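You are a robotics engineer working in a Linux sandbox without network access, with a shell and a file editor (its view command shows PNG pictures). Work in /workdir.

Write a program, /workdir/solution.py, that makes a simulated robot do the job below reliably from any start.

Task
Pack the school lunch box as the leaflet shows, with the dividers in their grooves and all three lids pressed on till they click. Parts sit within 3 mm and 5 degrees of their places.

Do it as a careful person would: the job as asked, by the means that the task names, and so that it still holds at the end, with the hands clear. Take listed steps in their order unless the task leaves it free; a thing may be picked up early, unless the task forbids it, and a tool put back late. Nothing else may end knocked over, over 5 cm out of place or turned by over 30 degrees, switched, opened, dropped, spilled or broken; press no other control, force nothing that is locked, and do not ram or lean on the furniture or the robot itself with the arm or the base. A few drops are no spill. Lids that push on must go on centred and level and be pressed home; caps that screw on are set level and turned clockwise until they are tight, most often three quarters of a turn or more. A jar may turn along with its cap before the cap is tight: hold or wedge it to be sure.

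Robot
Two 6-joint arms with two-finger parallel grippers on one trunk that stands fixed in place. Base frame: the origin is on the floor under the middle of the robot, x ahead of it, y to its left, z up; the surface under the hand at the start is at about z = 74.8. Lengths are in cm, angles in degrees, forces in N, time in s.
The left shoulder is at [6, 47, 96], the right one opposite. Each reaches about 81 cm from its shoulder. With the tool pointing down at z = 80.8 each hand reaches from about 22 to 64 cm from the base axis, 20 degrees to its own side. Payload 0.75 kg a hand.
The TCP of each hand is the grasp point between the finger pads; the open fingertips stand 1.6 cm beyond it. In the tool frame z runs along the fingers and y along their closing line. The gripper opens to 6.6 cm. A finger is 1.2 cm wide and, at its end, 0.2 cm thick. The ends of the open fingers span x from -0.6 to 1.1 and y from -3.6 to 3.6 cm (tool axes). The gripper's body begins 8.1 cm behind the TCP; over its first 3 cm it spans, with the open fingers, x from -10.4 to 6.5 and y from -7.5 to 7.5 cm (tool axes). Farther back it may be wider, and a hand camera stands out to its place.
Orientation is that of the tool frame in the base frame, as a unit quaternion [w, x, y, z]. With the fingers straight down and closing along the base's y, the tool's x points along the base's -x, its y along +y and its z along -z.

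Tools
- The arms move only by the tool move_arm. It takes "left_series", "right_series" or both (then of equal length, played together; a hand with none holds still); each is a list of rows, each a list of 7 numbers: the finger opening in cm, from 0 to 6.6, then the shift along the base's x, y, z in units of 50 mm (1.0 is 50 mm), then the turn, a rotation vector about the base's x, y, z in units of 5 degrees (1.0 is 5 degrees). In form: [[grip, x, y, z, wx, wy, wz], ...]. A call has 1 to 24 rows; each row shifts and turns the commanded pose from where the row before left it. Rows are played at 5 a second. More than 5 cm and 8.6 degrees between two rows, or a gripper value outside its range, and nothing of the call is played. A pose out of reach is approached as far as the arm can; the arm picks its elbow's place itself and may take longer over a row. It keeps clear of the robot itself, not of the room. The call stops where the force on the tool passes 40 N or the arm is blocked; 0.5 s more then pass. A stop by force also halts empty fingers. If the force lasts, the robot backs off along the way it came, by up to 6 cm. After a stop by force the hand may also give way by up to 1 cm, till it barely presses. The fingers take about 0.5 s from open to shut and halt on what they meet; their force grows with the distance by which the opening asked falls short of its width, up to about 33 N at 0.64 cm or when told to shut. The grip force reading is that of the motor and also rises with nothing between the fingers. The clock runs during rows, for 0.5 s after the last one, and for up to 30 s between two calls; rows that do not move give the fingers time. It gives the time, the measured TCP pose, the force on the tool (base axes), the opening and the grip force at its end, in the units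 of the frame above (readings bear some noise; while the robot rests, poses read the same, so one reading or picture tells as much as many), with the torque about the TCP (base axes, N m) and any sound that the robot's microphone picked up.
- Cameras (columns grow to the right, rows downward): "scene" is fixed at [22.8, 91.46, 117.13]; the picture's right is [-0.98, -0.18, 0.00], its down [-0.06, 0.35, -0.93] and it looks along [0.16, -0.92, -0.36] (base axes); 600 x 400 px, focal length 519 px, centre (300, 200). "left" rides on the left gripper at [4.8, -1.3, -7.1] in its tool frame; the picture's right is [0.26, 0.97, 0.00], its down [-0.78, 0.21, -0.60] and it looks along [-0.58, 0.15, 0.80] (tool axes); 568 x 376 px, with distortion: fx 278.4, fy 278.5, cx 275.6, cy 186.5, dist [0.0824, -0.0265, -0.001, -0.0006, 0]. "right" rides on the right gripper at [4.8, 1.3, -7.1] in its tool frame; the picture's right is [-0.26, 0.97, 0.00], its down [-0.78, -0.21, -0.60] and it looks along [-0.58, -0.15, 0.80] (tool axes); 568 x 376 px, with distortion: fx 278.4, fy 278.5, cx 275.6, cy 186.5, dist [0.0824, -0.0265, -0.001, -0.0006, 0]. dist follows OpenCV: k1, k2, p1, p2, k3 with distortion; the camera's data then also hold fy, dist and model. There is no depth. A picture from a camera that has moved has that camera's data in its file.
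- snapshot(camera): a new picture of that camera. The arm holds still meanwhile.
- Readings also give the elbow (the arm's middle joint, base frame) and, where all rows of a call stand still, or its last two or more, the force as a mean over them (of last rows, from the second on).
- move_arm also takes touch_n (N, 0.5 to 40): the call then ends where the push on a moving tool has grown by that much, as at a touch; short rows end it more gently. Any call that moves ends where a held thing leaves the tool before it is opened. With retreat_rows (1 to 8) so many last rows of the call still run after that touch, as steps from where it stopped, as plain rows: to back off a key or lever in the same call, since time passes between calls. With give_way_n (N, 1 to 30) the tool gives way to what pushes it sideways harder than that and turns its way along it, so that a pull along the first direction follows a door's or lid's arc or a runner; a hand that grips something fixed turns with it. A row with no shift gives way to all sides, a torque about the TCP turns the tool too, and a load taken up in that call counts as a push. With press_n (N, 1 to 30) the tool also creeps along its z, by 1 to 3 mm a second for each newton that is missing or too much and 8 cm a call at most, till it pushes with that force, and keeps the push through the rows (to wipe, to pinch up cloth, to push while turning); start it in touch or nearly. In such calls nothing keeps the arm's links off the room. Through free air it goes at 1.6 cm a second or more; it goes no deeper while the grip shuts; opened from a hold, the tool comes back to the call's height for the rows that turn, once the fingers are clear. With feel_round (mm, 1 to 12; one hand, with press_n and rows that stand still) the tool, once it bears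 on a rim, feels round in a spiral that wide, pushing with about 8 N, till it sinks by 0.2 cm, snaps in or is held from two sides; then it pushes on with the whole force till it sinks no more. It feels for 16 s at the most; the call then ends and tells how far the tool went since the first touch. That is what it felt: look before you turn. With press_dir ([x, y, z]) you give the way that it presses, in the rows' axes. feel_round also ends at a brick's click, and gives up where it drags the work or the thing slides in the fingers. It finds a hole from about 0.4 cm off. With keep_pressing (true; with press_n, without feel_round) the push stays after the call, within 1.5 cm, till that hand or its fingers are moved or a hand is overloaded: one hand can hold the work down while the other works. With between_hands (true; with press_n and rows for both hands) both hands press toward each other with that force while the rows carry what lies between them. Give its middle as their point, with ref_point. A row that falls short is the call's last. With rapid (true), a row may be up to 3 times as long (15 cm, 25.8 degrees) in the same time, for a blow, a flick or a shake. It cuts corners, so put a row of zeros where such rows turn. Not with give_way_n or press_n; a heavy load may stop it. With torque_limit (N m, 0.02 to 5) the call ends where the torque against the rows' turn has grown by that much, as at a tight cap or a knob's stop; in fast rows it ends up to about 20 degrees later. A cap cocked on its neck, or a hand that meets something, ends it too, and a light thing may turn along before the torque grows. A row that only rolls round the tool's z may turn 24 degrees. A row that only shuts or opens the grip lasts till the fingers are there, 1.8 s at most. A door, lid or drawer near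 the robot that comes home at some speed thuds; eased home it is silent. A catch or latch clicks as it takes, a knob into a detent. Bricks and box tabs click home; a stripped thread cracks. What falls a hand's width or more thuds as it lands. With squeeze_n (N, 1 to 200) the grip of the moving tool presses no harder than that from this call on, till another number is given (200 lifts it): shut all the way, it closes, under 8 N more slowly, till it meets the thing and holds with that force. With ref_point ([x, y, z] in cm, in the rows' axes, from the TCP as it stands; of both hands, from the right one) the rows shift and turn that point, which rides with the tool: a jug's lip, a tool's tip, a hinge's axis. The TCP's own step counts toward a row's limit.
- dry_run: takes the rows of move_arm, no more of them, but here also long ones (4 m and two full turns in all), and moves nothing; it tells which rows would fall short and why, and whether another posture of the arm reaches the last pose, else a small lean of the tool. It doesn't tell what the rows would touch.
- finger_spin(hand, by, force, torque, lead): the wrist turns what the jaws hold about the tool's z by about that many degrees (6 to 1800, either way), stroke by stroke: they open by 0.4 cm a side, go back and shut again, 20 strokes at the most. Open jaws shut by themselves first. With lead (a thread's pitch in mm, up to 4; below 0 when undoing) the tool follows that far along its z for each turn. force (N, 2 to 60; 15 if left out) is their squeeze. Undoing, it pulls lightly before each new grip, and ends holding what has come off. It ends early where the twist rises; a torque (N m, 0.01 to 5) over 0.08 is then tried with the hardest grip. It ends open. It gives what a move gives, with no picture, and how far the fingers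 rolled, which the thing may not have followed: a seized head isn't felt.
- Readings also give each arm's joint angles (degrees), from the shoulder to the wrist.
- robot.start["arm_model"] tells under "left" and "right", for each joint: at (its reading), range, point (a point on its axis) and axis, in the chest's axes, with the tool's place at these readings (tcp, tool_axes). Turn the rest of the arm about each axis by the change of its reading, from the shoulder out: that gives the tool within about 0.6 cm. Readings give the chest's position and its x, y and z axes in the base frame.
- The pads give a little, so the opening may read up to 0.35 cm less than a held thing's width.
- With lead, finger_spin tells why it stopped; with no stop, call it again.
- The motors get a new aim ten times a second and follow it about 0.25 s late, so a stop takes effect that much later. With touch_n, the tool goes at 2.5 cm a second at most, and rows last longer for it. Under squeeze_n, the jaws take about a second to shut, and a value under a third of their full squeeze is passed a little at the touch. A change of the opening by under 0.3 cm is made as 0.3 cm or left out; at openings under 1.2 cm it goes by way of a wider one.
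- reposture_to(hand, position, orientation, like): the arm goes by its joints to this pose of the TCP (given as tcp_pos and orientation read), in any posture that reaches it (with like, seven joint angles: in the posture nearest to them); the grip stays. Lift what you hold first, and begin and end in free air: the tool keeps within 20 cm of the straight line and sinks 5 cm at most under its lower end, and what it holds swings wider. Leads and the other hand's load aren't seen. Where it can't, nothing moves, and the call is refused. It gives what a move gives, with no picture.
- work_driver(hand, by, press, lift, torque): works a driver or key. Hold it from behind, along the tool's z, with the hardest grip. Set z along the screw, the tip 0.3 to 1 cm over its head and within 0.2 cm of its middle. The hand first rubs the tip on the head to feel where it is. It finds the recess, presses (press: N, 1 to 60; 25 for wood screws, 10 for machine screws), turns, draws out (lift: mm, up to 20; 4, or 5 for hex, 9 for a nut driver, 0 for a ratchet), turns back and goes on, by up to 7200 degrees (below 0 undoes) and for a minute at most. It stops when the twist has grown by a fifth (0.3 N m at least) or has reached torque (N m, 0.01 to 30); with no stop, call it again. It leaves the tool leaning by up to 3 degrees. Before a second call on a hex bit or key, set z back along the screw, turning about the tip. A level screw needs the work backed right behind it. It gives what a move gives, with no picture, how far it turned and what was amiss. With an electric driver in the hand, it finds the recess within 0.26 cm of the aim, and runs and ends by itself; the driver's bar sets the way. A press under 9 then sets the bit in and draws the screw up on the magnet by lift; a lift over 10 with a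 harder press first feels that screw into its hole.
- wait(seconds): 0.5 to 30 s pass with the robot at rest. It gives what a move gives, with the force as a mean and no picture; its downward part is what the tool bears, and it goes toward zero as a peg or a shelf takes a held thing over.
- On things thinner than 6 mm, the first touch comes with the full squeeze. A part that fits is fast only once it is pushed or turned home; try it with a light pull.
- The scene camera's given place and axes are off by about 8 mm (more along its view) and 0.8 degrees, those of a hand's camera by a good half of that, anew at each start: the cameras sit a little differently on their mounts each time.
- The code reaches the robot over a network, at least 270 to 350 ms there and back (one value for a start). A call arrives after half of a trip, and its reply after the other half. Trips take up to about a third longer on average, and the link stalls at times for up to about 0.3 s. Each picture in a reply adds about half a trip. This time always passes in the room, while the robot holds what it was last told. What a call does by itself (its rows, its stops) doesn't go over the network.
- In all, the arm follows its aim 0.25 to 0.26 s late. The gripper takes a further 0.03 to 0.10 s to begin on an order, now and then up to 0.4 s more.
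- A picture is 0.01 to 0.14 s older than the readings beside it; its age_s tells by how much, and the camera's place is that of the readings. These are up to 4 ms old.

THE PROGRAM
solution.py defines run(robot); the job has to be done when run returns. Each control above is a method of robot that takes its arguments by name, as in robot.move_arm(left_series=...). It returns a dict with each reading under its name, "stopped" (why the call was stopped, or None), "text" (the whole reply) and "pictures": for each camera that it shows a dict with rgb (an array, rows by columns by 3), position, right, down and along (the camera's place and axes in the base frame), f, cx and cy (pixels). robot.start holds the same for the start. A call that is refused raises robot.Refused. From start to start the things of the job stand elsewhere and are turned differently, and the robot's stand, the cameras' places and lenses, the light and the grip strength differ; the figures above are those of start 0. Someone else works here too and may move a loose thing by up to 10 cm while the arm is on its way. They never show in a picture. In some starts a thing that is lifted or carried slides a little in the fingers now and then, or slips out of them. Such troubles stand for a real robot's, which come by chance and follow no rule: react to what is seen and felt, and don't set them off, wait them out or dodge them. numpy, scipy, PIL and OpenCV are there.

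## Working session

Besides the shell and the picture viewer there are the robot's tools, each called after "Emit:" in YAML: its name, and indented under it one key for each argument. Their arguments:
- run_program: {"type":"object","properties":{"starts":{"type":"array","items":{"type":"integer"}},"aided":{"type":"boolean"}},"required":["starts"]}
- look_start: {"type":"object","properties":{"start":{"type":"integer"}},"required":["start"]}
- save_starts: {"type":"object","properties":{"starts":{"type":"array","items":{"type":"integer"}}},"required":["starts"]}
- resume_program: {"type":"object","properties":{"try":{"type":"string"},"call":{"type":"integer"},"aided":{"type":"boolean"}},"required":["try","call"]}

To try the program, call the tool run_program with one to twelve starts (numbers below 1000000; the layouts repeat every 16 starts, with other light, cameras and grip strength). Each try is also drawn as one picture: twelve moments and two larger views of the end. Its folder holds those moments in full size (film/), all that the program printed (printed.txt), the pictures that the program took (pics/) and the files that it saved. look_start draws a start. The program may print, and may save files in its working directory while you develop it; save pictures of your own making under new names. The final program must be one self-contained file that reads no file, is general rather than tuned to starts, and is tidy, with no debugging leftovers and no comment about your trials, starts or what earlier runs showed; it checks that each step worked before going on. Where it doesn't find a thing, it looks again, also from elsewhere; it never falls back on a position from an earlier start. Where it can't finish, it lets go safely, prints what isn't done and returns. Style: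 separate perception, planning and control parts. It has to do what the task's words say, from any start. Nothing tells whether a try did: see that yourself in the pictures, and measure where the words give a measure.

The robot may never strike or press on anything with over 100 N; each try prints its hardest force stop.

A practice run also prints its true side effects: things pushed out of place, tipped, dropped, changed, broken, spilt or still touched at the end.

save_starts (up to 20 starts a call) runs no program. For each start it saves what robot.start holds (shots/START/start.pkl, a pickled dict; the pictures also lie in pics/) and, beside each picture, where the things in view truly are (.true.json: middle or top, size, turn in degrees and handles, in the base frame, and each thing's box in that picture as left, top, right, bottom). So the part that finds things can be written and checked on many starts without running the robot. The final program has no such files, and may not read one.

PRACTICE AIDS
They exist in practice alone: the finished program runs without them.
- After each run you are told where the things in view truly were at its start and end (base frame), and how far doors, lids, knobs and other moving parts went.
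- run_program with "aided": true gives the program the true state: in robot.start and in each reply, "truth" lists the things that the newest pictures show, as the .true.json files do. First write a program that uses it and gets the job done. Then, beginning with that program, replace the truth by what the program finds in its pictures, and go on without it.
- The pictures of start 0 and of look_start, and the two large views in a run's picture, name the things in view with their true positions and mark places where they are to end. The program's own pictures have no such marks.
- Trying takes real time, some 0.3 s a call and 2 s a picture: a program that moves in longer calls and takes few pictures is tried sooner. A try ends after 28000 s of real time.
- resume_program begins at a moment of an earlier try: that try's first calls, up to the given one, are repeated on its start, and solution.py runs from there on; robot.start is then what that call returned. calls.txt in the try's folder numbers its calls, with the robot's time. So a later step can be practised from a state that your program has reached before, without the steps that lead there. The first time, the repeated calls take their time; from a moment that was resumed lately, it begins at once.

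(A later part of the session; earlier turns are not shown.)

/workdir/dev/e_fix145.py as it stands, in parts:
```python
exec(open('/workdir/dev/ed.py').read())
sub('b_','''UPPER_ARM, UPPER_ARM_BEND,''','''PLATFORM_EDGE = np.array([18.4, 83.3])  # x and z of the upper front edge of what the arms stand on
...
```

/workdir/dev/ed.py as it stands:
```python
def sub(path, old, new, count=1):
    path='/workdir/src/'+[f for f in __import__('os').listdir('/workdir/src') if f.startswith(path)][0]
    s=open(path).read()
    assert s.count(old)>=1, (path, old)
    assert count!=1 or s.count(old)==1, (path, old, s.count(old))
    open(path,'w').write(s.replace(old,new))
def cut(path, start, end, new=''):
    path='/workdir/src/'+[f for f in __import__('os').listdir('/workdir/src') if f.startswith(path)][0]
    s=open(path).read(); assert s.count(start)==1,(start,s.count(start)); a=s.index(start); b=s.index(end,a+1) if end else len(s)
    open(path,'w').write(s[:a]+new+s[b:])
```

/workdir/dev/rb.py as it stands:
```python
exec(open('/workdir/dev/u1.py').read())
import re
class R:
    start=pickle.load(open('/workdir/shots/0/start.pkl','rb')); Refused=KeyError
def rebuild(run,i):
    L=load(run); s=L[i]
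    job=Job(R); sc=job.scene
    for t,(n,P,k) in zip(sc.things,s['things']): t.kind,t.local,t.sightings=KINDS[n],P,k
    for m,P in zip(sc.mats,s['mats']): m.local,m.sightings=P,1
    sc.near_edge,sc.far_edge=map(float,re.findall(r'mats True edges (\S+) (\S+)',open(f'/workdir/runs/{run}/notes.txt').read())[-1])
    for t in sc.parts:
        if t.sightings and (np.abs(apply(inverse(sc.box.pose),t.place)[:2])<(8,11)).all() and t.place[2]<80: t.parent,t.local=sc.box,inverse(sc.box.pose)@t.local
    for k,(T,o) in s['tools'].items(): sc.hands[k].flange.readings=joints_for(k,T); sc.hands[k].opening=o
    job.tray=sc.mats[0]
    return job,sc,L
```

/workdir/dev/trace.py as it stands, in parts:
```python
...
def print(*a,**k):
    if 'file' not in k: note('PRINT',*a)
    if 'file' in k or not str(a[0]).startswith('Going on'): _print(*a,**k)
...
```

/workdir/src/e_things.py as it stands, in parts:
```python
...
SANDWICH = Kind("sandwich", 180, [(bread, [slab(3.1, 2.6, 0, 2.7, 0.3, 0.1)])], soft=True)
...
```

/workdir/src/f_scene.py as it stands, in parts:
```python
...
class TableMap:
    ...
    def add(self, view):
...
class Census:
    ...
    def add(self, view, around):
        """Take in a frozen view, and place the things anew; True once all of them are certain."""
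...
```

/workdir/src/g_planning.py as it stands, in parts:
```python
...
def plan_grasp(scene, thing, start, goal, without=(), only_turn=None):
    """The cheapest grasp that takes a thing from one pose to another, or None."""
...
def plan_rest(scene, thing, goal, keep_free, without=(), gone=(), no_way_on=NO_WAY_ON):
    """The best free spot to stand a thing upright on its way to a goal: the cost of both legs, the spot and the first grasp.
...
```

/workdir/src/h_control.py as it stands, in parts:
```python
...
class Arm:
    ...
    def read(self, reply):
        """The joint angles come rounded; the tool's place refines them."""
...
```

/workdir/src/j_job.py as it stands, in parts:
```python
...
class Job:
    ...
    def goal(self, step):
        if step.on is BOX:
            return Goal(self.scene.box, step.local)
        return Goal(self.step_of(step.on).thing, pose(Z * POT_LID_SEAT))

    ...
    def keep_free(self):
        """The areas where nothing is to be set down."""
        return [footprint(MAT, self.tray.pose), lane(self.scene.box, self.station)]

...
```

```bash
cd /workdir && ls -t dev | head -40; sed -n 112,150p runs/022_start152/notes.txt | cut -c1-200
```

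```text
t_body.py
e_fix145.py
t_plat.py
drop.py
h6.py
h5.py
h4.py
h3.py
h2.py
fl.sh
h1.py
u1.py
z1.py
y8.py
y7.py
y6.py
y5.py
y4.py
y3.py
y2.py
y1.py
x8.py
x7.py
x6.py
x5.py
x4.py
x3.py
x2.py
x1.py
w2.py
w3.py
w1.py
trace.py
v1.py
jolt.py
b6.py
fin.py
b8.py
rb.py
wb2.py
 193   728 INSPECT freezer block true [-0.2  0.   1.2] foot 0.4 y-89 t0 est [-0.14 -0.    1.12] y-0.1 t0.3
 193   728 DONE freezer block true [-0.2  0.   1.2] foot 0.4 y-89 t0 est [-0.14 -0.    1.12] y-0.1 t0.3
 193   728 take sandwich <right c4.8 at[0.03 0.  ] y0 l25 t0,0>
 199   748    grip right 0 -> 4.46 5.7
 200   750    #110 r sandwich True 124/141 v0.94 true [ -2.5  -17.26   4.7 ] foot 3.3 y-91 t0 est [ -2.42 -17.24   4.56] y-1.8 t0.9
 200   750 set_down right goal[3.5  0.   1.88] 3.3199999999999994
 204   763    #111 r sandwich True 108/141 v0.94 true [3.6  0.04 9.3 ] foot 7.9 y-89 t1 est [ 3.63 -0.01  9.34] y-0.1 t0.3
 204   763    #112 l sandwich True 41/43 v0.78 true [3.6  0.04 9.3 ] foot 7.9 y-89 t1 est [ 3.62 -0.01  9.34] y-0.1 t0.3
 205   767    #113 r sandwich True 123/142 v0.95 true [3.4  0.04 6.3 ] foot 4.9 y-89 t1 est [3.48 0.06 6.32] y-0.0 t0.3
 205   767    #114 l sandwich True 39/39 v0.71 true [3.5  0.04 6.3 ] foot 4.9 y-89 t1 est [3.48 0.06 6.31] y-0.0 t0.3
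 205   767    servo [-0.02  0.06 -0.24  0.04  0.31 -0.01]
 206   771    go right err [-0.09 -0.15 -0.51] [9.2, 17.4, -4.3]
 206   771    #115 r sandwich True 126/141 v0.94 true [ 3.3  -0.16  3.5 ] foot 2.0 y-89 t1 est [ 3.36 -0.11  3.48] y0.1 t0.4
 207   774    go right err [0.06 0.25 0.48] [3.9, 7.5, -0.3]
 207   774    #117 r sandwich True 125/142 v0.95 true [3.6  0.24 4.5 ] foot 3.0 y-89 t1 est [3.57 0.29 4.5 ] y0.2 t0.7
 208   778    #119 r sandwich True 128/142 v0.95 true [ 3.4  -0.16  3.8 ] foot 2.4 y-89 t1 est [ 3.38 -0.09  3.87] y-0.0 t0.6
 208   778    servo [-0.13 -0.1  -0.16 -0.31  0.46 -0.01]
 209   781  LETGO sandwich fall 0.30 true [3.5  0.04 3.5 ] foot 2.1 y-89 t0 est [3.55 0.09 3.51] y0.2 t0.3
 217   808 INSPECT sandwich true [ 3.6  -0.06  3.4 ] foot 2.0 y-88 t0 est [ 3.63 -0.07  3.28] y0.8 t0.1
 217   808 DONE sandwich true [ 3.6  -0.06  3.4 ] foot 2.0 y-88 t0 est [ 3.63 -0.07  3.28] y0.8 t0.1
 217   808 take sandwich <right c14.1 at[ 0.79 -0.08] y2 l-25 t0,180>
 227   837    grip right 0 -> 4.75 3.5
 228   840    #126 r sandwich True 88/146 v0.85 true [ -7.93 -41.77   4.  ] foot 1.8 y4 t19 est [ -8.1  -41.86   3.74] y93.0 t19.7
 228   840 set_down right goal[-3.5   0.    1.88] 3.3199999999999994
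 229   843    go right err [-0.35 -0.04 -0.07] [-0.5, -4.1, -3.7]
 232   856    #127 r sandwich True 53/119 v0.73 true [-3.6   0.26  9.7 ] foot 8.2 y92 t2 est [-3.7   0.06  9.65] y-179.5 t0.5
 232   856    #128 l sandwich True 45/48 v0.74 true [-3.6   0.26  9.7 ] foot 8.2 y92 t2 est [-3.71  0.08  9.63] y-179.4 t1.2
 233   860    #129 r sandwich True 112/126 v0.78 true [-3.6   0.06  6.4 ] foot 5.0 y91 t1 est [-3.64 -0.01  6.39] y-179.7 t0.2
 233   860    #130 l sandwich True 48/48 v0.75 true [-3.6   0.06  6.4 ] foot 5.0 y91 t1 est [-3.65 -0.01  6.38] y-179.6 t0.4
 234   864    go right err [-0.1  -0.2  -0.35] [7.0, 19.2, -3.3]
 234   864    #131 r sandwich True 112/139 v0.86 true [-3.5  -0.14  6.2 ] foot 4.8 y91 t1 est [-3.58 -0.22  6.19] y-179.7 t0.2
 234   864    #132 l sandwich True 47/47 v0.75 true [-3.5  -0.14  6.2 ] foot 4.8 y91 t1 est [-3.59 -0.22  6.18] y-179.7 t0.2
 235   867    #133 r sandwich True 112/137 v0.85 true [-3.6  -0.04  6.3 ] foot 4.8 y91 t1 est [-3.63 -0.12  6.28] y-179.7 t0.2
 235   867    #134 l sandwich True 47/47 v0.75 true [-3.5  -0.04  6.3 ] foot 4.9 y91 t1 est [-3.63 -0.11  6.27] y-179.7 t0.4
 235   867    servo [ 0.14  0.11 -0.28 -0.02 -0.36  0.3 ]
 236   871    #135 r sandwich True 113/133 v0.82 true [-3.4   0.26  4.9 ] foot 3.5 y91 t1 est [-3.45  0.13  4.86] y-179.8 t0.1
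 236   871    #136 l sandwich True 20/21 v0.33 true [-3.4   0.26  4.9 ] foot 3.5 y91 t1 est [-3.45  0.14  4.86] y-179.8 t0.1
 237   874    #137 r sandwich True 113/132 v0.81 true [-3.4   0.16  4.9 ] foot 3.5 y91 t0 est [-3.48  0.05  4.81] y-180.0 t0.3
 237   874    #138 l sandwich True 21/22 v0.34 true [-3.4   0.16  4.9 ] foot 3.5 y91 t0 est [-3.49  0.05  4.82] y-180.0 t0.3
```

```bash
cd /workdir && grep -l "class .*Handler\|class Fake\|Handler\." dev/*.py | xargs ls -lt | head; cat > dev/t_body.py <<'E'
exec(open('/workdir/dev/rb.py').read())
np.set_printoptions(precision=1,suppress=True)
import time
for run,i in (('022_start152',123),):
    job,sc,L=rebuild(run,i); job.station=sc.box.pose
    for t in sc.parts:
        if t.kind is SANDWICH and not t.parent:
            for st in job.steps[6:7]:
                g=plan_grasp(sc,t,t.pose,job.goal(st).pose); r=plan_rest(sc,t,job.goal(st).pose,job.keep_free())
                print(run,t.place,st.local[:2,3],g and (g.side,round(g.cost,1)),'rest',round(r[0],1),r[1] is not None and r[1][:2,3])
E
python3 dev/t_body.py
```

```text
-rw-r--r-- 1 agent agent 1515 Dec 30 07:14 dev/drop.py
-rw-r--r-- 1 agent agent 2676 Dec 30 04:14 dev/u1.py
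-rw-r--r-- 1 agent agent 8213 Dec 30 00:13 dev/trace.py
022_start152 [ 30.6 -40.2  75.5] [-3.5  0. ] ('right', np.float64(14.1)) rest 13.0 [ 48.5 -35. ]
```

```bash
cd /workdir && cat src/a_*.py src/e_*.py; cat src/*.py | awk '{l=length($0); if(l>120)a++; if(l>125)b++; if(l>130)c++} END{print a,b,c}'
```

```text
"""Pack the school lunch box as its leaflet shows.

Lengths are in cm, angles in degrees, forces in N. A pose is a 4 x 4 matrix.
The file has five parts: geometry, the arms' kinematics, perception, planning
and control; the job itself comes last.
"""
import copy
import functools
import itertools
import re

import cv2
import numpy as np
from scipy.spatial import ConvexHull

# =============================================================================
# Geometry
# =============================================================================
DEG = np.pi / 180
X, Y, Z = np.eye(3)


def turn(vector):
    """Rotation matrix of a rotation vector in degrees."""
    return cv2.Rodrigues(np.asarray(vector, float) * DEG)[0]


def turn_vector(rotation):
    """Rotation vector, in degrees, of a rotation matrix."""
    r = rotation
    v = np.array([r[2, 1] - r[1, 2], r[0, 2] - r[2, 0], r[1, 0] - r[0, 1]]) / 2
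    sine, cosine = np.linalg.norm(v), (np.trace(r) - 1) / 2
    if sine < 1e-7 and cosine < 0:
        return cv2.Rodrigues(np.ascontiguousarray(r))[0].ravel() / DEG
    return v / DEG * (np.arctan2(sine, cosine) / sine if sine > 1e-12 else 1.0)


def pose(position=(0, 0, 0), rotation=None):
    result = np.eye(4)
    result[:3, 3] = position
    if rotation is not None:
        result[:3, :3] = rotation
    return result


def flat_pose(x, y, z, yaw=0.0):
    return pose((x, y, z), turn(Z * yaw))


def inverse(t):
    return pose(-t[:3, :3].T @ t[:3, 3], t[:3, :3].T)


def apply(t, points):
    return np.asarray(points, float) @ t[:3, :3].T + t[:3, 3]


def nudge(step):
    """The pose of a six-vector: a shift and a rotation vector."""
    return pose(step[:3], turn(step[3:]))


def step_of(t):
    """The inverse of nudge."""
    return np.r_[t[:3, 3], turn_vector(t[:3, :3])]


def shifted(t, shift):
    return pose(t[:3, 3] + shift, t[:3, :3])


def between(a, b, share):
    """The pose that share of the way from a to b."""
    rotation = turn(share * turn_vector(b[:3, :3] @ a[:3, :3].T)) @ a[:3, :3]
    return pose(a[:3, 3] + share * (b[:3, 3] - a[:3, 3]), rotation)


def gap(a, b):
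    """Distance and angle between two poses."""
    step = step_of(inverse(a) @ b)
    return np.linalg.norm(step[:3]), np.linalg.norm(step[3:])


def yaw_of(t):
    return np.arctan2(t[1, 0], t[0, 0]) / DEG


def tilt_of(t):
    return np.arccos(np.clip(t[2, 2], -1, 1)) / DEG


def wrap(angle, period=360.0):
    return (angle + period / 2) % period - period / 2


def quaternion_matrix(q):
    w, x, y, z = np.asarray(q, float) / np.linalg.norm(q)
    return np.array([
        [1 - 2 * (y * y + z * z), 2 * (x * y - w * z), 2 * (x * z + w * y)],
        [2 * (x * y + w * z), 1 - 2 * (x * x + z * z), 2 * (y * z - w * x)],
        [2 * (x * z - w * y), 2 * (y * z + w * x), 1 - 2 * (x * x + y * y)]])


class Solid:
    """A convex body, given by its corners."""

    def __init__(self, *corner_sets):
        hull = ConvexHull(np.vstack(corner_sets))
        self.corners = hull.points[hull.vertices]
        self.planes = np.unique(np.round(hull.equations, 3), axis=0)
        self.middle = (self.corners.min(0) + self.corners.max(0)) / 2
        self.radius = np.linalg.norm(self.corners - self.middle, axis=1).max()
        self.ridges = {(min(a, b), max(a, b)) for face in hull.simplices for a, b in zip(face, np.roll(face, 1))}
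        self.points = hull.points

    def wire(self, spacing=0.4):
        """Close points along the edges."""
        ends = [self.points[[a, b]] for a, b in self.ridges]
        points = np.vstack([np.linspace(a, b, int(np.linalg.norm(b - a) / spacing) + 2) for a, b in ends])
        return points[np.unique(np.round(points / spacing * 1.5), axis=0, return_index=True)[1]]

    def distance(self, points):
        """How far outside points lie at least; below zero, how deep inside."""
        return (points @ self.planes[:, :3].T + self.planes[:, 3]).max(-1)

    def entry(self, origin, directions):
        """Where rays enter, in lengths of their direction; inf for a miss."""
        result = np.full(directions.shape[:-1], np.inf)
        toward = self.middle - origin
        near = (directions @ toward) ** 2 > (toward @ toward - self.radius ** 2) * (directions ** 2).sum(-1)
        if near.any():
            speed = directions[near] @ self.planes[:, :3].T
            room = -(self.planes[:, :3] @ origin + self.planes[:, 3])
            at = room / np.where(np.abs(speed) < 1e-9, 1e-9, speed)
            enter = np.where(speed < -1e-9, at, 0.0).max(-1)
            leave = np.where(speed >= -1e-9, at, np.inf).min(-1)
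            result[near] = np.where(np.maximum(enter, 0) < leave, enter, np.inf)
        return result


def ring(radius, z, count=40):
    angle = np.arange(count) * 2 * np.pi / count
    return np.c_[radius * np.cos(angle), radius * np.sin(angle), np.full(count, z)]


def oblong(half_x, half_y, z, radius=0.0):
    """A level rectangle about the z axis, with rounded corners."""
    points = []
    for quarter, (sx, sy) in enumerate([(1, 1), (-1, 1), (-1, -1), (1, -1)]):
        angle = (quarter * 90 + np.linspace(0, 90, 4 if radius else 1)) * DEG
        points += [(sx * (half_x - radius) + radius * np.cos(a),
                    sy * (half_y - radius) + radius * np.sin(a), z) for a in angle]
    return np.array(points)


def block(xs, ys, zs):
    return Solid(list(itertools.product(xs, ys, zs)))


def lathe(*profile):
    """A convex solid of revolution from (radius, z) pairs."""
    return Solid(*[ring(radius, z) for radius, z in profile])


def slab(half_x, half_y, bottom, top, radius=0.0, bevel=0.0):
    """A level plate with rounded corners and bevelled edges."""
    layers = [(bevel, bottom), (0, bottom + bevel), (0, top - bevel), (bevel, top)]
    return Solid(*[oblong(half_x - inset, half_y - inset, z, max(radius - inset, 0)) for inset, z in layers])


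# =============================================================================
# Perception: what the things and the grippers look like
# =============================================================================
TABLE = 74.8
BOX_FLOOR = 0.33
MAT_HEIGHT = 1.2
MAT_HALF = (14.5, 13.5)
POT_LID_SEAT = 4.47
BOX_LID_SEAT = 3.9

TEAL = Colour((150, 165, 198, 207), (0.12, 0.28), (8, 20))
BLUE_TO_GREEN = 1.09  # in the box's teal, under white light
PALE_TEAL = Colour((142, 160, 205, 215), (0.08, 0.18), (8, 20))
BLUE = Colour((194, 203, 228, 240), (0.15, 0.35), (20, 40))
PURPLE = Colour((232, 248, 300, 325), (0.1, 0.3), (8, 20))
YELLOW = Colour((34, 43, 64, 72), (0.15, 0.35), (25, 50))
GREEN = Colour((56, 64, 105, 130), (0.15, 0.35), (15, 30))
ORANGE = Colour((12, 20, 50, 58), (0.35, 0.65), (40, 110))
CREAM = Colour((15, 28, 66, 80), (-1, 0, 0.35, 0.6), (70, 150))
CRUST = Colour((26, 33, 50, 58), (-1, 0, 0.72, 0.9), (35, 70))
BROWN = Colour((-50, -35, 18, 28), (0.12, 0.3), (0, 5, 130, 230))
WOOD = Colour((8, 16, 38, 46), (0.25, 0.4), (15, 30))
GREY = Colour((-200, -190, 190, 200), (-1, 0, 0.2, 0.38), (10, 25))
BLACK = Colour((-200, -190, 190, 200), (-1, 0, 1, 2), (-1, 0, 70, 130))


def bread(hsv):
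    """A soft test for bread, which is cream in the light and brownish in the shade."""
    return np.maximum(CREAM(hsv), CRUST(hsv))


def pale_on_blue(hsv):
    """A soft test for thin marks that are paler than the blue round them."""
    white = hsv[..., 2] * (1 - hsv[..., 1])
    ground = cv2.morphologyEx(white, cv2.MORPH_OPEN, np.ones((9, 9)))
    return np.interp((white - ground) / (ground + 10), [0.1, 0.3], [0, 1]) * BLUE(hsv)


class Kind:
    """A kind of thing. Its frame stands on the middle of its foot; fingers close along its y.

    It looks the same after a turn by its period, and a round thing has the period 0.
    Its outline counts only above some lowest height."""

    def __init__(self, name, period, looks, body=None, soft=False, lowest=-np.inf):
        self.name, self.period, self.looks, self.soft, self.lowest = name, period, looks, soft, lowest
        self.body = body or [solid for _, solids in looks for solid in solids]
        self.packed = self.upright = self
        self.toppled, self.frame = [], np.eye(4)
        self.wire = np.vstack([solid.wire() for solid in self.body])
        self.height = self.wire[:, 2].max()
        self.radius = np.linalg.norm(self.wire[:, :2], axis=1).max()
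        self.foot = self.wire[self.wire[:, 2] < 0.3]

    def once_packed(self, lowest, looks=None):
        """Note what to go by in the box, where low edges lie in shade or against their own colour."""
        self.packed = Kind(self.name, self.period, looks or self.looks, self.body, lowest=lowest)
        return self

    def turned(self, rotation, period, looks=None):
        """The same kind after a rotation, on its new foot. It keeps note of the upright kind and of that one's frame."""
        looks = looks or self.looks
        points = np.vstack([solid.corners for _, solids in looks for solid in solids]) @ rotation.T
        frame = pose(-np.r_[(points.min(0) + points.max(0))[:2] / 2, points[:, 2].min()], rotation)
        kind = Kind(self.name, period, [(colour, [Solid(apply(frame, solid.corners)) for solid in solids])
                                        for colour, solids in looks])
        kind.upright, kind.frame = self, frame
        return kind

    def may_topple(self, *how):
        self.toppled.append(self.turned(*how))
        return self.toppled[-1]


@functools.lru_cache(maxsize=None)
def squashed(kind, millimetres):
    """A soft kind as it looks between the fingers."""
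    scale = np.array([1, min(millimetres / 20 / kind.wire[:, 1].max(), 1), 1])
    return Kind(kind.name, kind.period, [(colour, [Solid(solid.corners * scale) for solid in solids])
                                         for colour, solids in kind.looks])


def oval(radius, half_height, centre, lowest):
    """The profile of an ellipsoid, from a latitude up."""
    angles = np.linspace(lowest, 88, int((90 - lowest) / 12) + 2) * DEG
    return list(zip(radius * np.cos(angles), centre + half_height * np.sin(angles)))


def pot_kinds(name, colour):
    """A snack pot, its lid, and the two as one."""
    cup = lathe((2.15, 0), (2.3, 0.15), (2.53, 4.0))
    collar = lathe((2.67, 3.95), (2.77, 4.1), (2.56, 4.9), (2.46, 5.0))
    lid, lid_on = [lathe((2.83, z), (2.85, z + 1.09), (2.74, z + 1.2)) for z in (0, POT_LID_SEAT)]
    return (Kind(f"{name} pot", 0, [(colour, [cup, collar])]).once_packed(3.9),
            Kind(f"{name} pot lid", 0, [(colour, [lid])]).once_packed(0.5),
            Kind(f"closed {name} pot", 0, [(colour, [cup, collar, lid_on])]).once_packed(3.9))


BOX = Kind("lunch box", 180, [(TEAL, [Solid(oblong(7.8, 10.8, 4.6, 0.6), oblong(7.8, 10.8, 0.3, 0.6),
                                            oblong(7.6, 10.6, 0, 0.6)), slab(8.2, 11.2, 3.45, 3.75, 0.1)])],
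           [block((s * 7.5, s * 7.8), (-10.8, 10.8), (0, 4.6)) for s in (1, -1)]
           + [block((-7.8, 7.8), (s * 10.5, s * 10.8), (0, 4.6)) for s in (1, -1)]
           + [block((s * 7.8, s * 8.2), (-11.2, 11.2), (3.45, 3.75)) for s in (1, -1)]
           + [block((-8.2, 8.2), (s * 10.8, s * 11.2), (3.45, 3.75)) for s in (1, -1)])
MAT = Kind("mat", 180, [(GREY, [slab(*MAT_HALF, 0, MAT_HEIGHT, 1.0, 0.1)])])
PEGS = Kind("pair of pegs", 180, [(GREY, [block((-1.5, 1.5), (-0.6, 0.6), (0, 1.2))])])
LONG_DIVIDER = Kind("long divider", 360, [(GREEN, [slab(7.45, 0.15, 0, 4.1), block((-0.5, 0.5), (0, 0.65), (0, 3.9))])])
SHORT_DIVIDER = Kind("short divider", 180, [(ORANGE, [slab(3.3, 0.15, 0, 4.1)])])
FREEZER_BLOCK = Kind("freezer block", 180, [(BLUE, [slab(6.8, 2.7, 0, 1.55, 0.5, 0.25)])]).once_packed(0, [
    (pale_on_blue, [block((x - 0.18, x + 0.18), (-2, 2), (1.55, 1.6)) for x in 1.3 * np.arange(-4, 5)]),
    (BLUE, [slab(6.8, 2.7, 1.05, 1.55, 0.5, 0.24)])])
SANDWICH = Kind("sandwich", 180, [(bread, [slab(3.1, 2.6, 0, 2.7, 0.3, 0.1)])], soft=True)
PURPLE_POT, PURPLE_LID, CLOSED_PURPLE_POT = pot_kinds("purple", PURPLE)
YELLOW_POT, YELLOW_LID, CLOSED_YELLOW_POT = pot_kinds("yellow", YELLOW)
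MUFFIN = Kind("muffin", 0, [(BROWN, [lathe((1.85, 0), (2.55, 2.8)), lathe((2.4, 2.55), *oval(2.7, 1.7, 2.95, 0))])],
              soft=True).once_packed(2.7, [(BROWN, [lathe((2.4, 2.8), *oval(2.72, 1.7, 3.2, 0))])])
SATSUMA = Kind("satsuma", 0, [(ORANGE, [lathe(*oval(2.7, 2.25, 1.9, -57.5))])],
               soft=True).once_packed(2.0, [(ORANGE, [lathe(*oval(2.7, 2.25, 2.25, -57.5))])])
BOX_LID = Kind("box lid", 180, [(GREEN, [slab(4.0, 0.75, 3.0, 5.0, 0.3, 0.15)]),
                                (PALE_TEAL, [slab(11.15, 8.15, 0, 3.0, 0.15)])]).once_packed(2.0)

LYING_LONG_DIVIDER = LONG_DIVIDER.may_topple(turn(X * -90), 180, [(GREEN, LONG_DIVIDER.body[:1])])
LYING_SHORT_DIVIDER = SHORT_DIVIDER.may_topple(turn(X * -90), 180)
LYING_CUPS = [kind.may_topple(about_y(tilt), 360) for kind, tilt in [(PURPLE_POT, 83), (YELLOW_POT, 83), (MUFFIN, 74)]]
CROSSWISE_SANDWICH = SANDWICH.turned(about_z(90), 180)

DIVIDERS = (LONG_DIVIDER, SHORT_DIVIDER)
LYING_DIVIDERS = (LYING_LONG_DIVIDER, LYING_SHORT_DIVIDER)
LIDS = (PURPLE_LID, YELLOW_LID, BOX_LID)

FINGERTIP = np.array([0.45, 0.0, 1.6])


@functools.lru_cache(maxsize=None)
def finger_solids(millimetres):
    blade = [(0.96, 0, 1.6), (-0.07, 0, 1.6), (0.96, 0.07, 1.6), (-0.07, 0.07, 1.6),
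             (-2.39, 0.59, -5.5), (2.45, 0.5, -5.5), (2.1, 2.35, -3.9), (-1.9, 2.35, -3.9)]
    root = list(itertools.product((-2, 3.05), (0.1, 2.9), (-5.15, -7.5))) + [(2.1, 2.9, -4.3), (2.1, 0.1, -4.3)]
    return [Solid((np.array(part) + Y * millimetres / 20) * [1, sign, 1]) for part in (blade, root) for sign in (1, -1)]


def fingers(opening):
    return finger_solids(int(round(opening * 10)))


PALM = [block((-3.2, 3), (-7.6, 7.6), (-10.2, -8.1)), block((3, 6.5), (-2.8, 2.8), (-9.5, -7.1)),
        block((-11.5, -3), (-3.5, 3.5), (-14, -9.9)), block((-3.5, 3), (-3, 3), (-22, -10))]


def finger_edges(opening):
    """Points on those edges of the fingers that the hand's own camera sees sharply, and their directions."""
    corners = np.array([(0.96, 0, 1.6), (-0.07, 0, 1.6), (-1.57, 0.38, -3), (0.96, 0.07, 1.6), (1.91, 1.96, -3)])
    points, tangents = [], []
    for sign in (1, -1):
        placed = (corners + Y * opening / 2) * [1, sign, 1]
        for a, b, shares in [(0, 1, np.linspace(0.25, 0.75, 8)), (1, 2, np.linspace(0.05, 0.8, 24)),
                             (4, 3, np.linspace(0.45, 0.95, 20))]:
            points += [placed[a] + share * (placed[b] - placed[a]) for share in shares]
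            tangents += [sign * (placed[a] - placed[b])] * len(shares)
    return np.array(points), np.array(tangents)
31 7 1
```

```bash
cd /workdir && cat src/d_*.py; cat > dev/unused.py <<'E'
import ast,glob,re,collections
src=''.join(open(f).read() for f in sorted(glob.glob('/workdir/src/*.py')))
t=ast.parse(src)
used=collections.Counter()
for n in ast.walk(t):
    if isinstance(n,ast.Name) and isinstance(n.ctx,ast.Load): used[n.id]+=1
    if isinstance(n,ast.Attribute) and isinstance(n.ctx,ast.Load): used[n.attr]+=1
for n in ast.walk(t):
    if isinstance(n,(ast.FunctionDef,ast.ClassDef)) and not used[n.name] and not n.name.startswith('__'): print('def',n.name)
    if isinstance(n,ast.Attribute) and isinstance(n.ctx,ast.Store) and not used[n.attr]: print('attr',n.attr)
    if isinstance(n,ast.Name) and isinstance(n.ctx,ast.Store) and not used[n.id] and n.id!='_': print('name',n.id)
    if isinstance(n,ast.Import):
        for a in n.names:
            if not used[a.asname or a.name]: print('import',a.name)
    if isinstance(n,ast.FunctionDef):
        loads={x.id for x in ast.walk(n) if isinstance(x,ast.Name) and isinstance(x.ctx,ast.Load)}
        for x in ast.walk(n):
            if isinstance(x,ast.Name) and isinstance(x.ctx,ast.Store) and x.id not in loads and x.id!='_': print('local',n.name,x.id)
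        for a in n.args.args:
            if a.arg not in loads and a.arg!='self': print('arg',n.name,a.arg)
import builtins
defined=set(dir(builtins))
for n in ast.walk(t):
    if isinstance(n,(ast.FunctionDef,ast.ClassDef)): defined.add(n.name)
    if isinstance(n,ast.Name) and isinstance(n.ctx,ast.Store): defined.add(n.id)
    if isinstance(n,ast.arg): defined.add(n.arg)
    if isinstance(n,(ast.Import,ast.ImportFrom)): defined|={a.asname or a.name for a in n.names}
    if isinstance(n,ast.ExceptHandler) and n.name: defined.add(n.name)
print('undefined',{n.id for n in ast.walk(t) if isinstance(n,ast.Name)}-defined)
E
python3 dev/unused.py
```

```text
# =============================================================================
# Perception: fitting outlines to pictures
# =============================================================================
GLOOM = 36  # below this brightness, fading into a shadow looks like an edge


class Colour:
    """A soft test of hue, saturation and brightness: each rises, holds and falls over four values."""

    def __init__(self, hue, saturation, brightness):
        self.limits = [hue] + [tuple(limits) + (300, 301)[:4 - len(limits)] for limits in (saturation, brightness)]

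    def __call__(self, hsv):
        middle = np.mean(self.limits[0])
        hue = wrap(hsv[..., 0] - middle) + middle
        hue, saturation, brightness = [np.interp(value, limits, [0, 1, 1, 0]) for value, limits
                                       in zip((hue, hsv[..., 1], hsv[..., 2]), self.limits)]
        return np.maximum(hue, np.interp(hsv[..., 1], [0.05, 0.12], [1, 0])) * saturation * brightness


def as_bytes(shares):
    return np.round(shares * 255).astype(np.uint8)


class Picture:
    """A picture with its lens model. Its warmth is the factor by which it has too little blue."""

    def __init__(self, data, warmth=1.0):
        self.data = data
        self.rgb = np.ascontiguousarray(np.asarray(data["rgb"])[..., :3], np.uint8)
        self.gains = np.array([warmth ** -0.6, 1, warmth], np.float32)
        self.size = np.array(self.rgb.shape[1::-1])
        self.focal = np.array([data["f"], data.get("fy", data["f"])], float)
        self.centre = np.array([data["cx"], data["cy"]], float) - 0.5
        self.lens = np.array(data.get("dist", np.zeros(5)), float)
        u, _, vt = np.linalg.svd(np.stack([data["right"], data["down"], data["along"]], 1))
        self.given = pose(data["position"], u @ vt)
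        smooth = self.smoothed()
        palest = smooth.min(-1)
        self.tones = as_bytes(np.sqrt(smooth / 255))
        self.glare = as_bytes(palest > max(0.93 * np.percentile(palest, 99.5), 200))
        self.gloom = as_bytes(cv2.dilate(smooth.max(-1), np.ones((5, 5))) < GLOOM)
        self.masks = {}

    def smoothed(self):
        return cv2.GaussianBlur(self.rgb.astype(np.float32), (0, 0), 0.8)

    @functools.lru_cache(maxsize=1)
    def hsv(self):
        """The colours without the cast; what is washed out to white stays so."""
        smooth = self.smoothed()
        return cv2.cvtColor(smooth * self.gains / (1 + (self.gains - 1) * smooth / 255), cv2.COLOR_RGB2HSV)

    def pixels(self, points):
        """Where points in the camera's frame show."""
        flat = points[..., :2] / np.maximum(points[..., 2:], 0.05)
        x, y = flat[..., 0], flat[..., 1]
        k1, k2, p1, p2, _ = self.lens
        r2 = np.minimum(x * x + y * y, 2.5)
        gain = 1 + k1 * r2 + k2 * r2 * r2
        bent = np.stack([x * gain + 2 * p1 * x * y + p2 * (r2 + 2 * x * x),
                         y * gain + 2 * p2 * x * y + p1 * (r2 + 2 * y * y)], -1)
        return bent * self.focal + self.centre

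    def rays(self, pixels):
        """Directions in the camera's frame, of unit depth."""
        flat = (np.asarray(pixels, float) - self.centre) / self.focal
        depth = np.ones_like(flat[..., :1])
        for _ in range(4):
            flat = flat + (pixels - self.pixels(np.concatenate([flat, depth], -1))) / self.focal / 1.04
        return np.concatenate([flat, depth], -1)

    def inside(self, pixels, margin=3):
        return ((pixels > margin) & (pixels < self.size - 1 - margin)).all(-1)

    def mask(self, colour):
        if colour not in self.masks:
            self.masks[colour] = as_bytes(colour(self.hsv()))
        return self.masks[colour]


def sample(image, pixels):
    """An image's values between its pixels, from 0 to 1."""
    spots = pixels.reshape(len(pixels), -1, 2).astype(np.float32)
    values = cv2.remap(image, spots[..., 0], spots[..., 1], cv2.INTER_LINEAR, borderMode=cv2.BORDER_REPLICATE)
    return values.reshape(pixels.shape[:-1] + image.shape[2:]) / np.float32(255)


def hidden(rays, depths, screens):
    """Which rays meet a screen before that depth. A screen is (the camera's pose in its frame, solids)."""
    result = np.zeros(rays.shape[:-1], bool)
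    for camera, solids in screens:
        directions = rays @ camera[:3, :3].T
        for solid in solids:
            result |= solid.entry(camera[:3, 3], directions) < depths
    return result


def silhouette(picture, solids, seen, spacing=4.0):
    """Evenly spaced points on the solids' outlines, and the outlines' directions there."""
    points, tangents = [np.zeros((0, 3))], [np.zeros((0, 3))]
    for solid in solids:
        corners = apply(seen, solid.corners)
        flat = corners[:, :2] / np.maximum(corners[:, 2:], 0.5)
        order = cv2.convexHull(flat.astype(np.float32), returnPoints=False).ravel()
        a, b = order, np.roll(order, -1)
        ahead = (corners[a, 2] > 0.5) & (corners[b, 2] > 0.5)
        if not ahead.any():
            continue
        a, b = a[ahead], b[ahead]
        lengths = np.linalg.norm(flat[a] - flat[b], axis=1) * picture.focal[0]
        ends = np.cumsum(lengths)
        at = np.arange(spacing / 2, min(ends[-1], 2e4), spacing)
        edge = np.searchsorted(ends, at)
        share = 1 - (ends[edge] - at) / lengths[edge]
        a, b = a[edge], b[edge]
        share = share * corners[a, 2] / (share * corners[a, 2] + (1 - share) * corners[b, 2])
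        tangents.append(solid.corners[b] - solid.corners[a])
        points.append(solid.corners[a] + share[:, None] * tangents[-1])
    return np.vstack(points), np.vstack(tangents)


def in_view(picture, points, tangents, solids, seen, screens, margin=3):
    """Those outline points that nothing hides, with their pixels and outward normals."""
    ahead = apply(seen, points)
    pixels = picture.pixels(ahead)
    along = picture.pixels(apply(seen, points + 1e-3 * tangents)) - pixels
    normals = np.c_[along[:, 1], -along[:, 0]] / (np.linalg.norm(along, axis=1, keepdims=True) + 1e-12)
    keep = np.flatnonzero(picture.inside(pixels, margin))
    beyond = picture.rays(pixels[keep, None] + normals[keep, None] * np.array([[0.7], [3.0]]))
    keep = keep[~hidden(beyond, np.inf, [(inverse(seen), solids)]).any(1)]
    around = picture.rays(pixels[keep, None] + 4 * np.array([[1, 0], [-1, 0], [0, 1], [0, -1]]))
    keep = keep[~hidden(around, ahead[keep, 2:] - 0.15, screens).any(1)]
    return points[keep], pixels[keep], normals[keep]


def find_edges(picture, colour, pixels, normals, reach):
    """How far along each normal the colour ends, to a fraction of a pixel; nan where it doesn't."""
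    offsets = np.arange(-reach - 3, reach + 3.01)
    line = pixels[:, None] + normals[:, None] * offsets[:, None]
    like, tones = sample(picture.mask(colour), line), sample(picture.tones, line)
    inner, outer = np.maximum(like[:, :-6], like[:, 1:-5]), np.minimum(like[:, 6:], like[:, 5:-1])
    step = np.linalg.norm(tones[:, 1:-5] + tones[:, 2:-4] - tones[:, 5:-1] - tones[:, 4:-2], axis=-1) / 2
    score = step / (step + 0.075) * np.sqrt(inner) * (1 - 0.65 * outer) * (1 - sample(picture.gloom, line[:, 3:-3]))
    best = np.argmax(score * (1 - 0.35 * np.abs(offsets[3:-3]) / reach), 1)
    edge = offsets[3:-3][best]
    across = np.arange(-3, 3.01, 0.5)
    beside = np.c_[-normals[:, 1], normals[:, 0]][:, None, None] * np.array([[-1.2], [0], [1.2]])
    for _ in range(2):
        line = pixels[:, None] + normals[:, None] * (edge[:, None] + across)[..., None]
        shades = sample(picture.rgb, line[:, :, None] + beside).mean(2)
        near, far = shades[:, 1:4].mean(1, keepdims=True), shades[:, -4:-1].mean(1, keepdims=True)
        cover = ((shades - far) * (near - far)).sum(-1) / (((near - far) ** 2).sum(-1) + 1e-9)
        edge = edge + np.clip(np.clip(cover, 0, 1)[:, 2:-2].sum(1) / 2 - 2.25, -1, 1)
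    return np.where(score[np.arange(len(best)), best] > 0.25, edge, np.nan)


def edge_slopes(picture, seen, points, normals):
    """How far outline points move along their normals for a step of the pose."""
    pixels = picture.pixels(apply(seen, points))
    moved = [picture.pixels(apply(seen @ nudge(1e-3 * step), points)) for step in np.eye(6)]
    return np.stack([((other - pixels) * normals).sum(1) * 1e3 for other in moved], 1)


class Fit:
    """The pose, in the camera's frame, at which outlines best lie on the edges of their colours.

    outlines(pose) lists a colour, points, pixels and normals for each part in view.
    Where glare has washed the colour out or gloom has swallowed it, no edge is expected."""

    def __init__(self, picture, outlines, guess, spread):
        self.pose, self.expected, self.matched = guess, 0, 0
        self.information, self.pull = np.zeros((6, 6)), np.zeros(6)
        parts = outlines(guess)
        if sum(len(part[1]) for part in parts) < 8:
            return
        slopes = np.vstack([edge_slopes(picture, guess, points, normals) for _, points, _, normals in parts])
        widest = 2.5 * np.sqrt(np.percentile(((slopes @ spread) * slopes).sum(1), 80))
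        prior = np.linalg.inv(spread)
        for reach in [r for r in (36, 26, 18, 12, 8) if r < 1.4 * widest] + [6, 4, 3, 3]:
            self.refine(picture, parts, reach, prior, step_of(inverse(guess) @ self.pose))
            parts = outlines(self.pose)

    def refine(self, picture, parts, reach, prior, so_far):
        self.expected, self.matched = sum(len(part[1]) for part in parts), 0
        if self.expected < 8:
            return
        edges = np.concatenate([find_edges(picture, colour, pixels, normals, reach)
                                for colour, _, pixels, normals in parts])
        slopes = np.vstack([edge_slopes(picture, self.pose, points, normals) for _, points, _, normals in parts])
        pixels, normals = [np.vstack([part[index] for part in parts]) for index in (2, 3)]
        blind = sample(picture.glare, pixels - 3 * normals) + sample(picture.gloom, pixels) > 0.5
        self.expected -= int((blind & np.isnan(edges)).sum())
        slopes, edges = slopes[np.isfinite(edges)], edges[np.isfinite(edges)]
        step, scale = np.zeros(6), max(reach / 4, 0.75)
        for tolerance in np.array([3, 3, 1, 1, 1, 1]) * scale:
            weights = 0.3 / scale ** 2 / (1 + ((edges - slopes @ step) / tolerance) ** 2) ** 2
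            self.information = slopes.T @ (slopes * weights[:, None])
            step = np.linalg.solve(self.information + prior, slopes.T @ (weights * edges) - prior @ so_far)
        misses = edges - slopes @ step
        self.pose, self.pull = self.pose @ nudge(step), slopes.T @ (weights * misses)
        self.matched = int((np.abs(misses) < 1.5).sum())

    @property
    def share(self):
        return self.matched / max(self.expected, 1)

    def measurement(self, guess):
        """Rows and values of unit noise that measure the step from a guess to the true pose."""
        values, vectors = np.linalg.eigh(self.information)
        roots, vectors = np.sqrt(values[values > 1e-4]), vectors[:, values > 1e-4]
        rows = (vectors * roots).T
        return rows, rows @ step_of(inverse(guess) @ self.pose) + vectors.T @ self.pull / roots
def quaternion_matrix
def run
undefined set()
```

```bash
cd /workdir && grep -l quaternion_matrix dev/*.py | head; python3 - <<'E'
exec(open('/workdir/dev/ed.py').read())
cut('a_','def quaternion_matrix','class Solid:')
E
grep -n '.\{121,\}' src/*.py | sed 's/^src\///'
```

```text
dev/a7.py
dev/a8.py
dev/t3.py
b_kinematics.py:115:    """Close poses along which the hand turns the way its joints allow, and the wrist bulges so far off a straight line."""
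e_things.py:63:        """The same kind after a rotation, on its new foot. It keeps note of the upright kind and of that one's frame."""
f_scene.py:51:        self.grippers = [(inverse(hand.tool.pose) @ camera.pose, fingers(hand.opening) + PALM * (hand.camera is not camera))
f_scene.py:78:        clear = self.picture.inside(pixels) & ~hidden(ahead / ahead[..., 2:], ahead[..., 2] - 0.3, self.screens(divider))
f_scene.py:398:        found = [entry for entry in self.candidates(view, thing.kind, around, radius) if not self.taken(thing.kind, entry[3])]
g_planning.py:118:    """The box lid's goal and the way there: the corner next to the arm hooks over the box's, which lines up the others."""
g_planning.py:126:        """The leading corner hangs so much lower than its neighbours, that far outside its place and that deep under the rim."""
g_planning.py:156:    """What it costs an arm to be at a pose and to rise from there: its reach, and how near its joints are to their stops."""
g_planning.py:416:    """The area that the box needs on its way to a goal, with room for a finger there. What it stands next to, it may leave behind."""
g_planning.py:473:    """The best free spot to stand a thing upright on its way to a goal: the cost of both legs, the spot and the first grasp.
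g_planning.py:490:    costs = direct_costs(thing.kind, thing.pose, ends) + np.minimum(direct_costs(kind, goal, poses), no_way_on) + crowding
g_planning.py:558:        cost += room_cost(min(hands_gap(giving, kind.height + 1, first @ tool @ pose(Z * -back), opening) for back in (0, 3)))
g_planning.py:559:        cost += min(posture_cost(side, shifted(goal, Y * shift) @ last @ tool) + abs(shift) for shift in (0, 7, -7, 14, -14))
h_control.py:81:            self.mounts.append(step_of(inverse(tool_at(self.side, self.hand.flange.readings) @ nominal) @ picture.given))
i_skills.py:90:        """A free way to a pose: the direct one, a curved one, one that draws the hand in first or a higher one; or None."""
i_skills.py:92:        for (share, lift), bulge in itertools.product([(0, 0), (0.25, 0), (0.5, 0), (0.25, 6), (0.6, 8), (1, 10)], (0, 9)):
i_skills.py:168:        """Pictures of the box from several sides tell the camera's colour cast, and where it and the fingers truly are."""
i_skills.py:364:            if max(np.abs(miss[:2]).max(), abs(miss[2]) / 3, np.abs(miss[3:]).max() * lever) < tolerance * 1.15 ** attempt:
i_skills.py:379:            sights = [apply(goal.pose @ offset, thing.kind.wire)] + [apply(box.pose, BOX.wire)] * (thing.kind is BOX_LID)
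i_skills.py:424:        """Put right a thing that stands a little off its goal. The joints' readings are fine enough for so short a way."""
i_skills.py:432:        """Lower the held thing corner first and level it, by some steps of its goal's way; they push the box a little."""
i_skills.py:445:        self.ease_in(arm, rim, [(1.2, 0.3, 0.55), (1.2, 0.05, 0.75), (1.2, -0.25, 0.95), (0.6, -0.3, 0.95), (0, -0.3, 0.9),
i_skills.py:475:        self.scene.belief.reset(box, None, flat_pose(*reached[:2, 3], TABLE, yaw_of(reached)), Scene.FLAT * [1, 1, 1, 1, 1, 0.6])
j_job.py:161:        return max(posture_cost(self.scene.holder(step.thing).side, stop @ inverse(step.thing.local), 2) for stop in stops)
j_job.py:174:        """Look for whatever has gone from its place. For what this step needs, doubt at last all that lies outside the box."""
j_job.py:178:        for things in ([scene.box], [self.goal(step).base], [step.thing] if step.thing else self.free_things(step.kind)):
j_job.py:197:            self.station = plan_station(scene, functools.partial(task_costs, scene, [task for task in tasks if task[1]]),
j_job.py:217:            return grasp.cost if grasp else 100 + min(transfer_costs(thing.kind, thing.pose, self.goal(step).pose)[0], 100)
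j_job.py:248:        plans = [(plan_rest(self.scene, thing, self.station @ self.step_of(thing.kind.upright).local, self.keep_free() + [area],
j_job.py:311:        if not lid.sightings or not overlap(footprint(BOX_LID, lid.pose), footprint(thing.kind, thing.pose, margin=1.3)):
j_job.py:334:        loose = [part for part in scene.known() if part.kind.upright not in DIVIDERS + (BOX, BOX_LID) and not part.parent]
```

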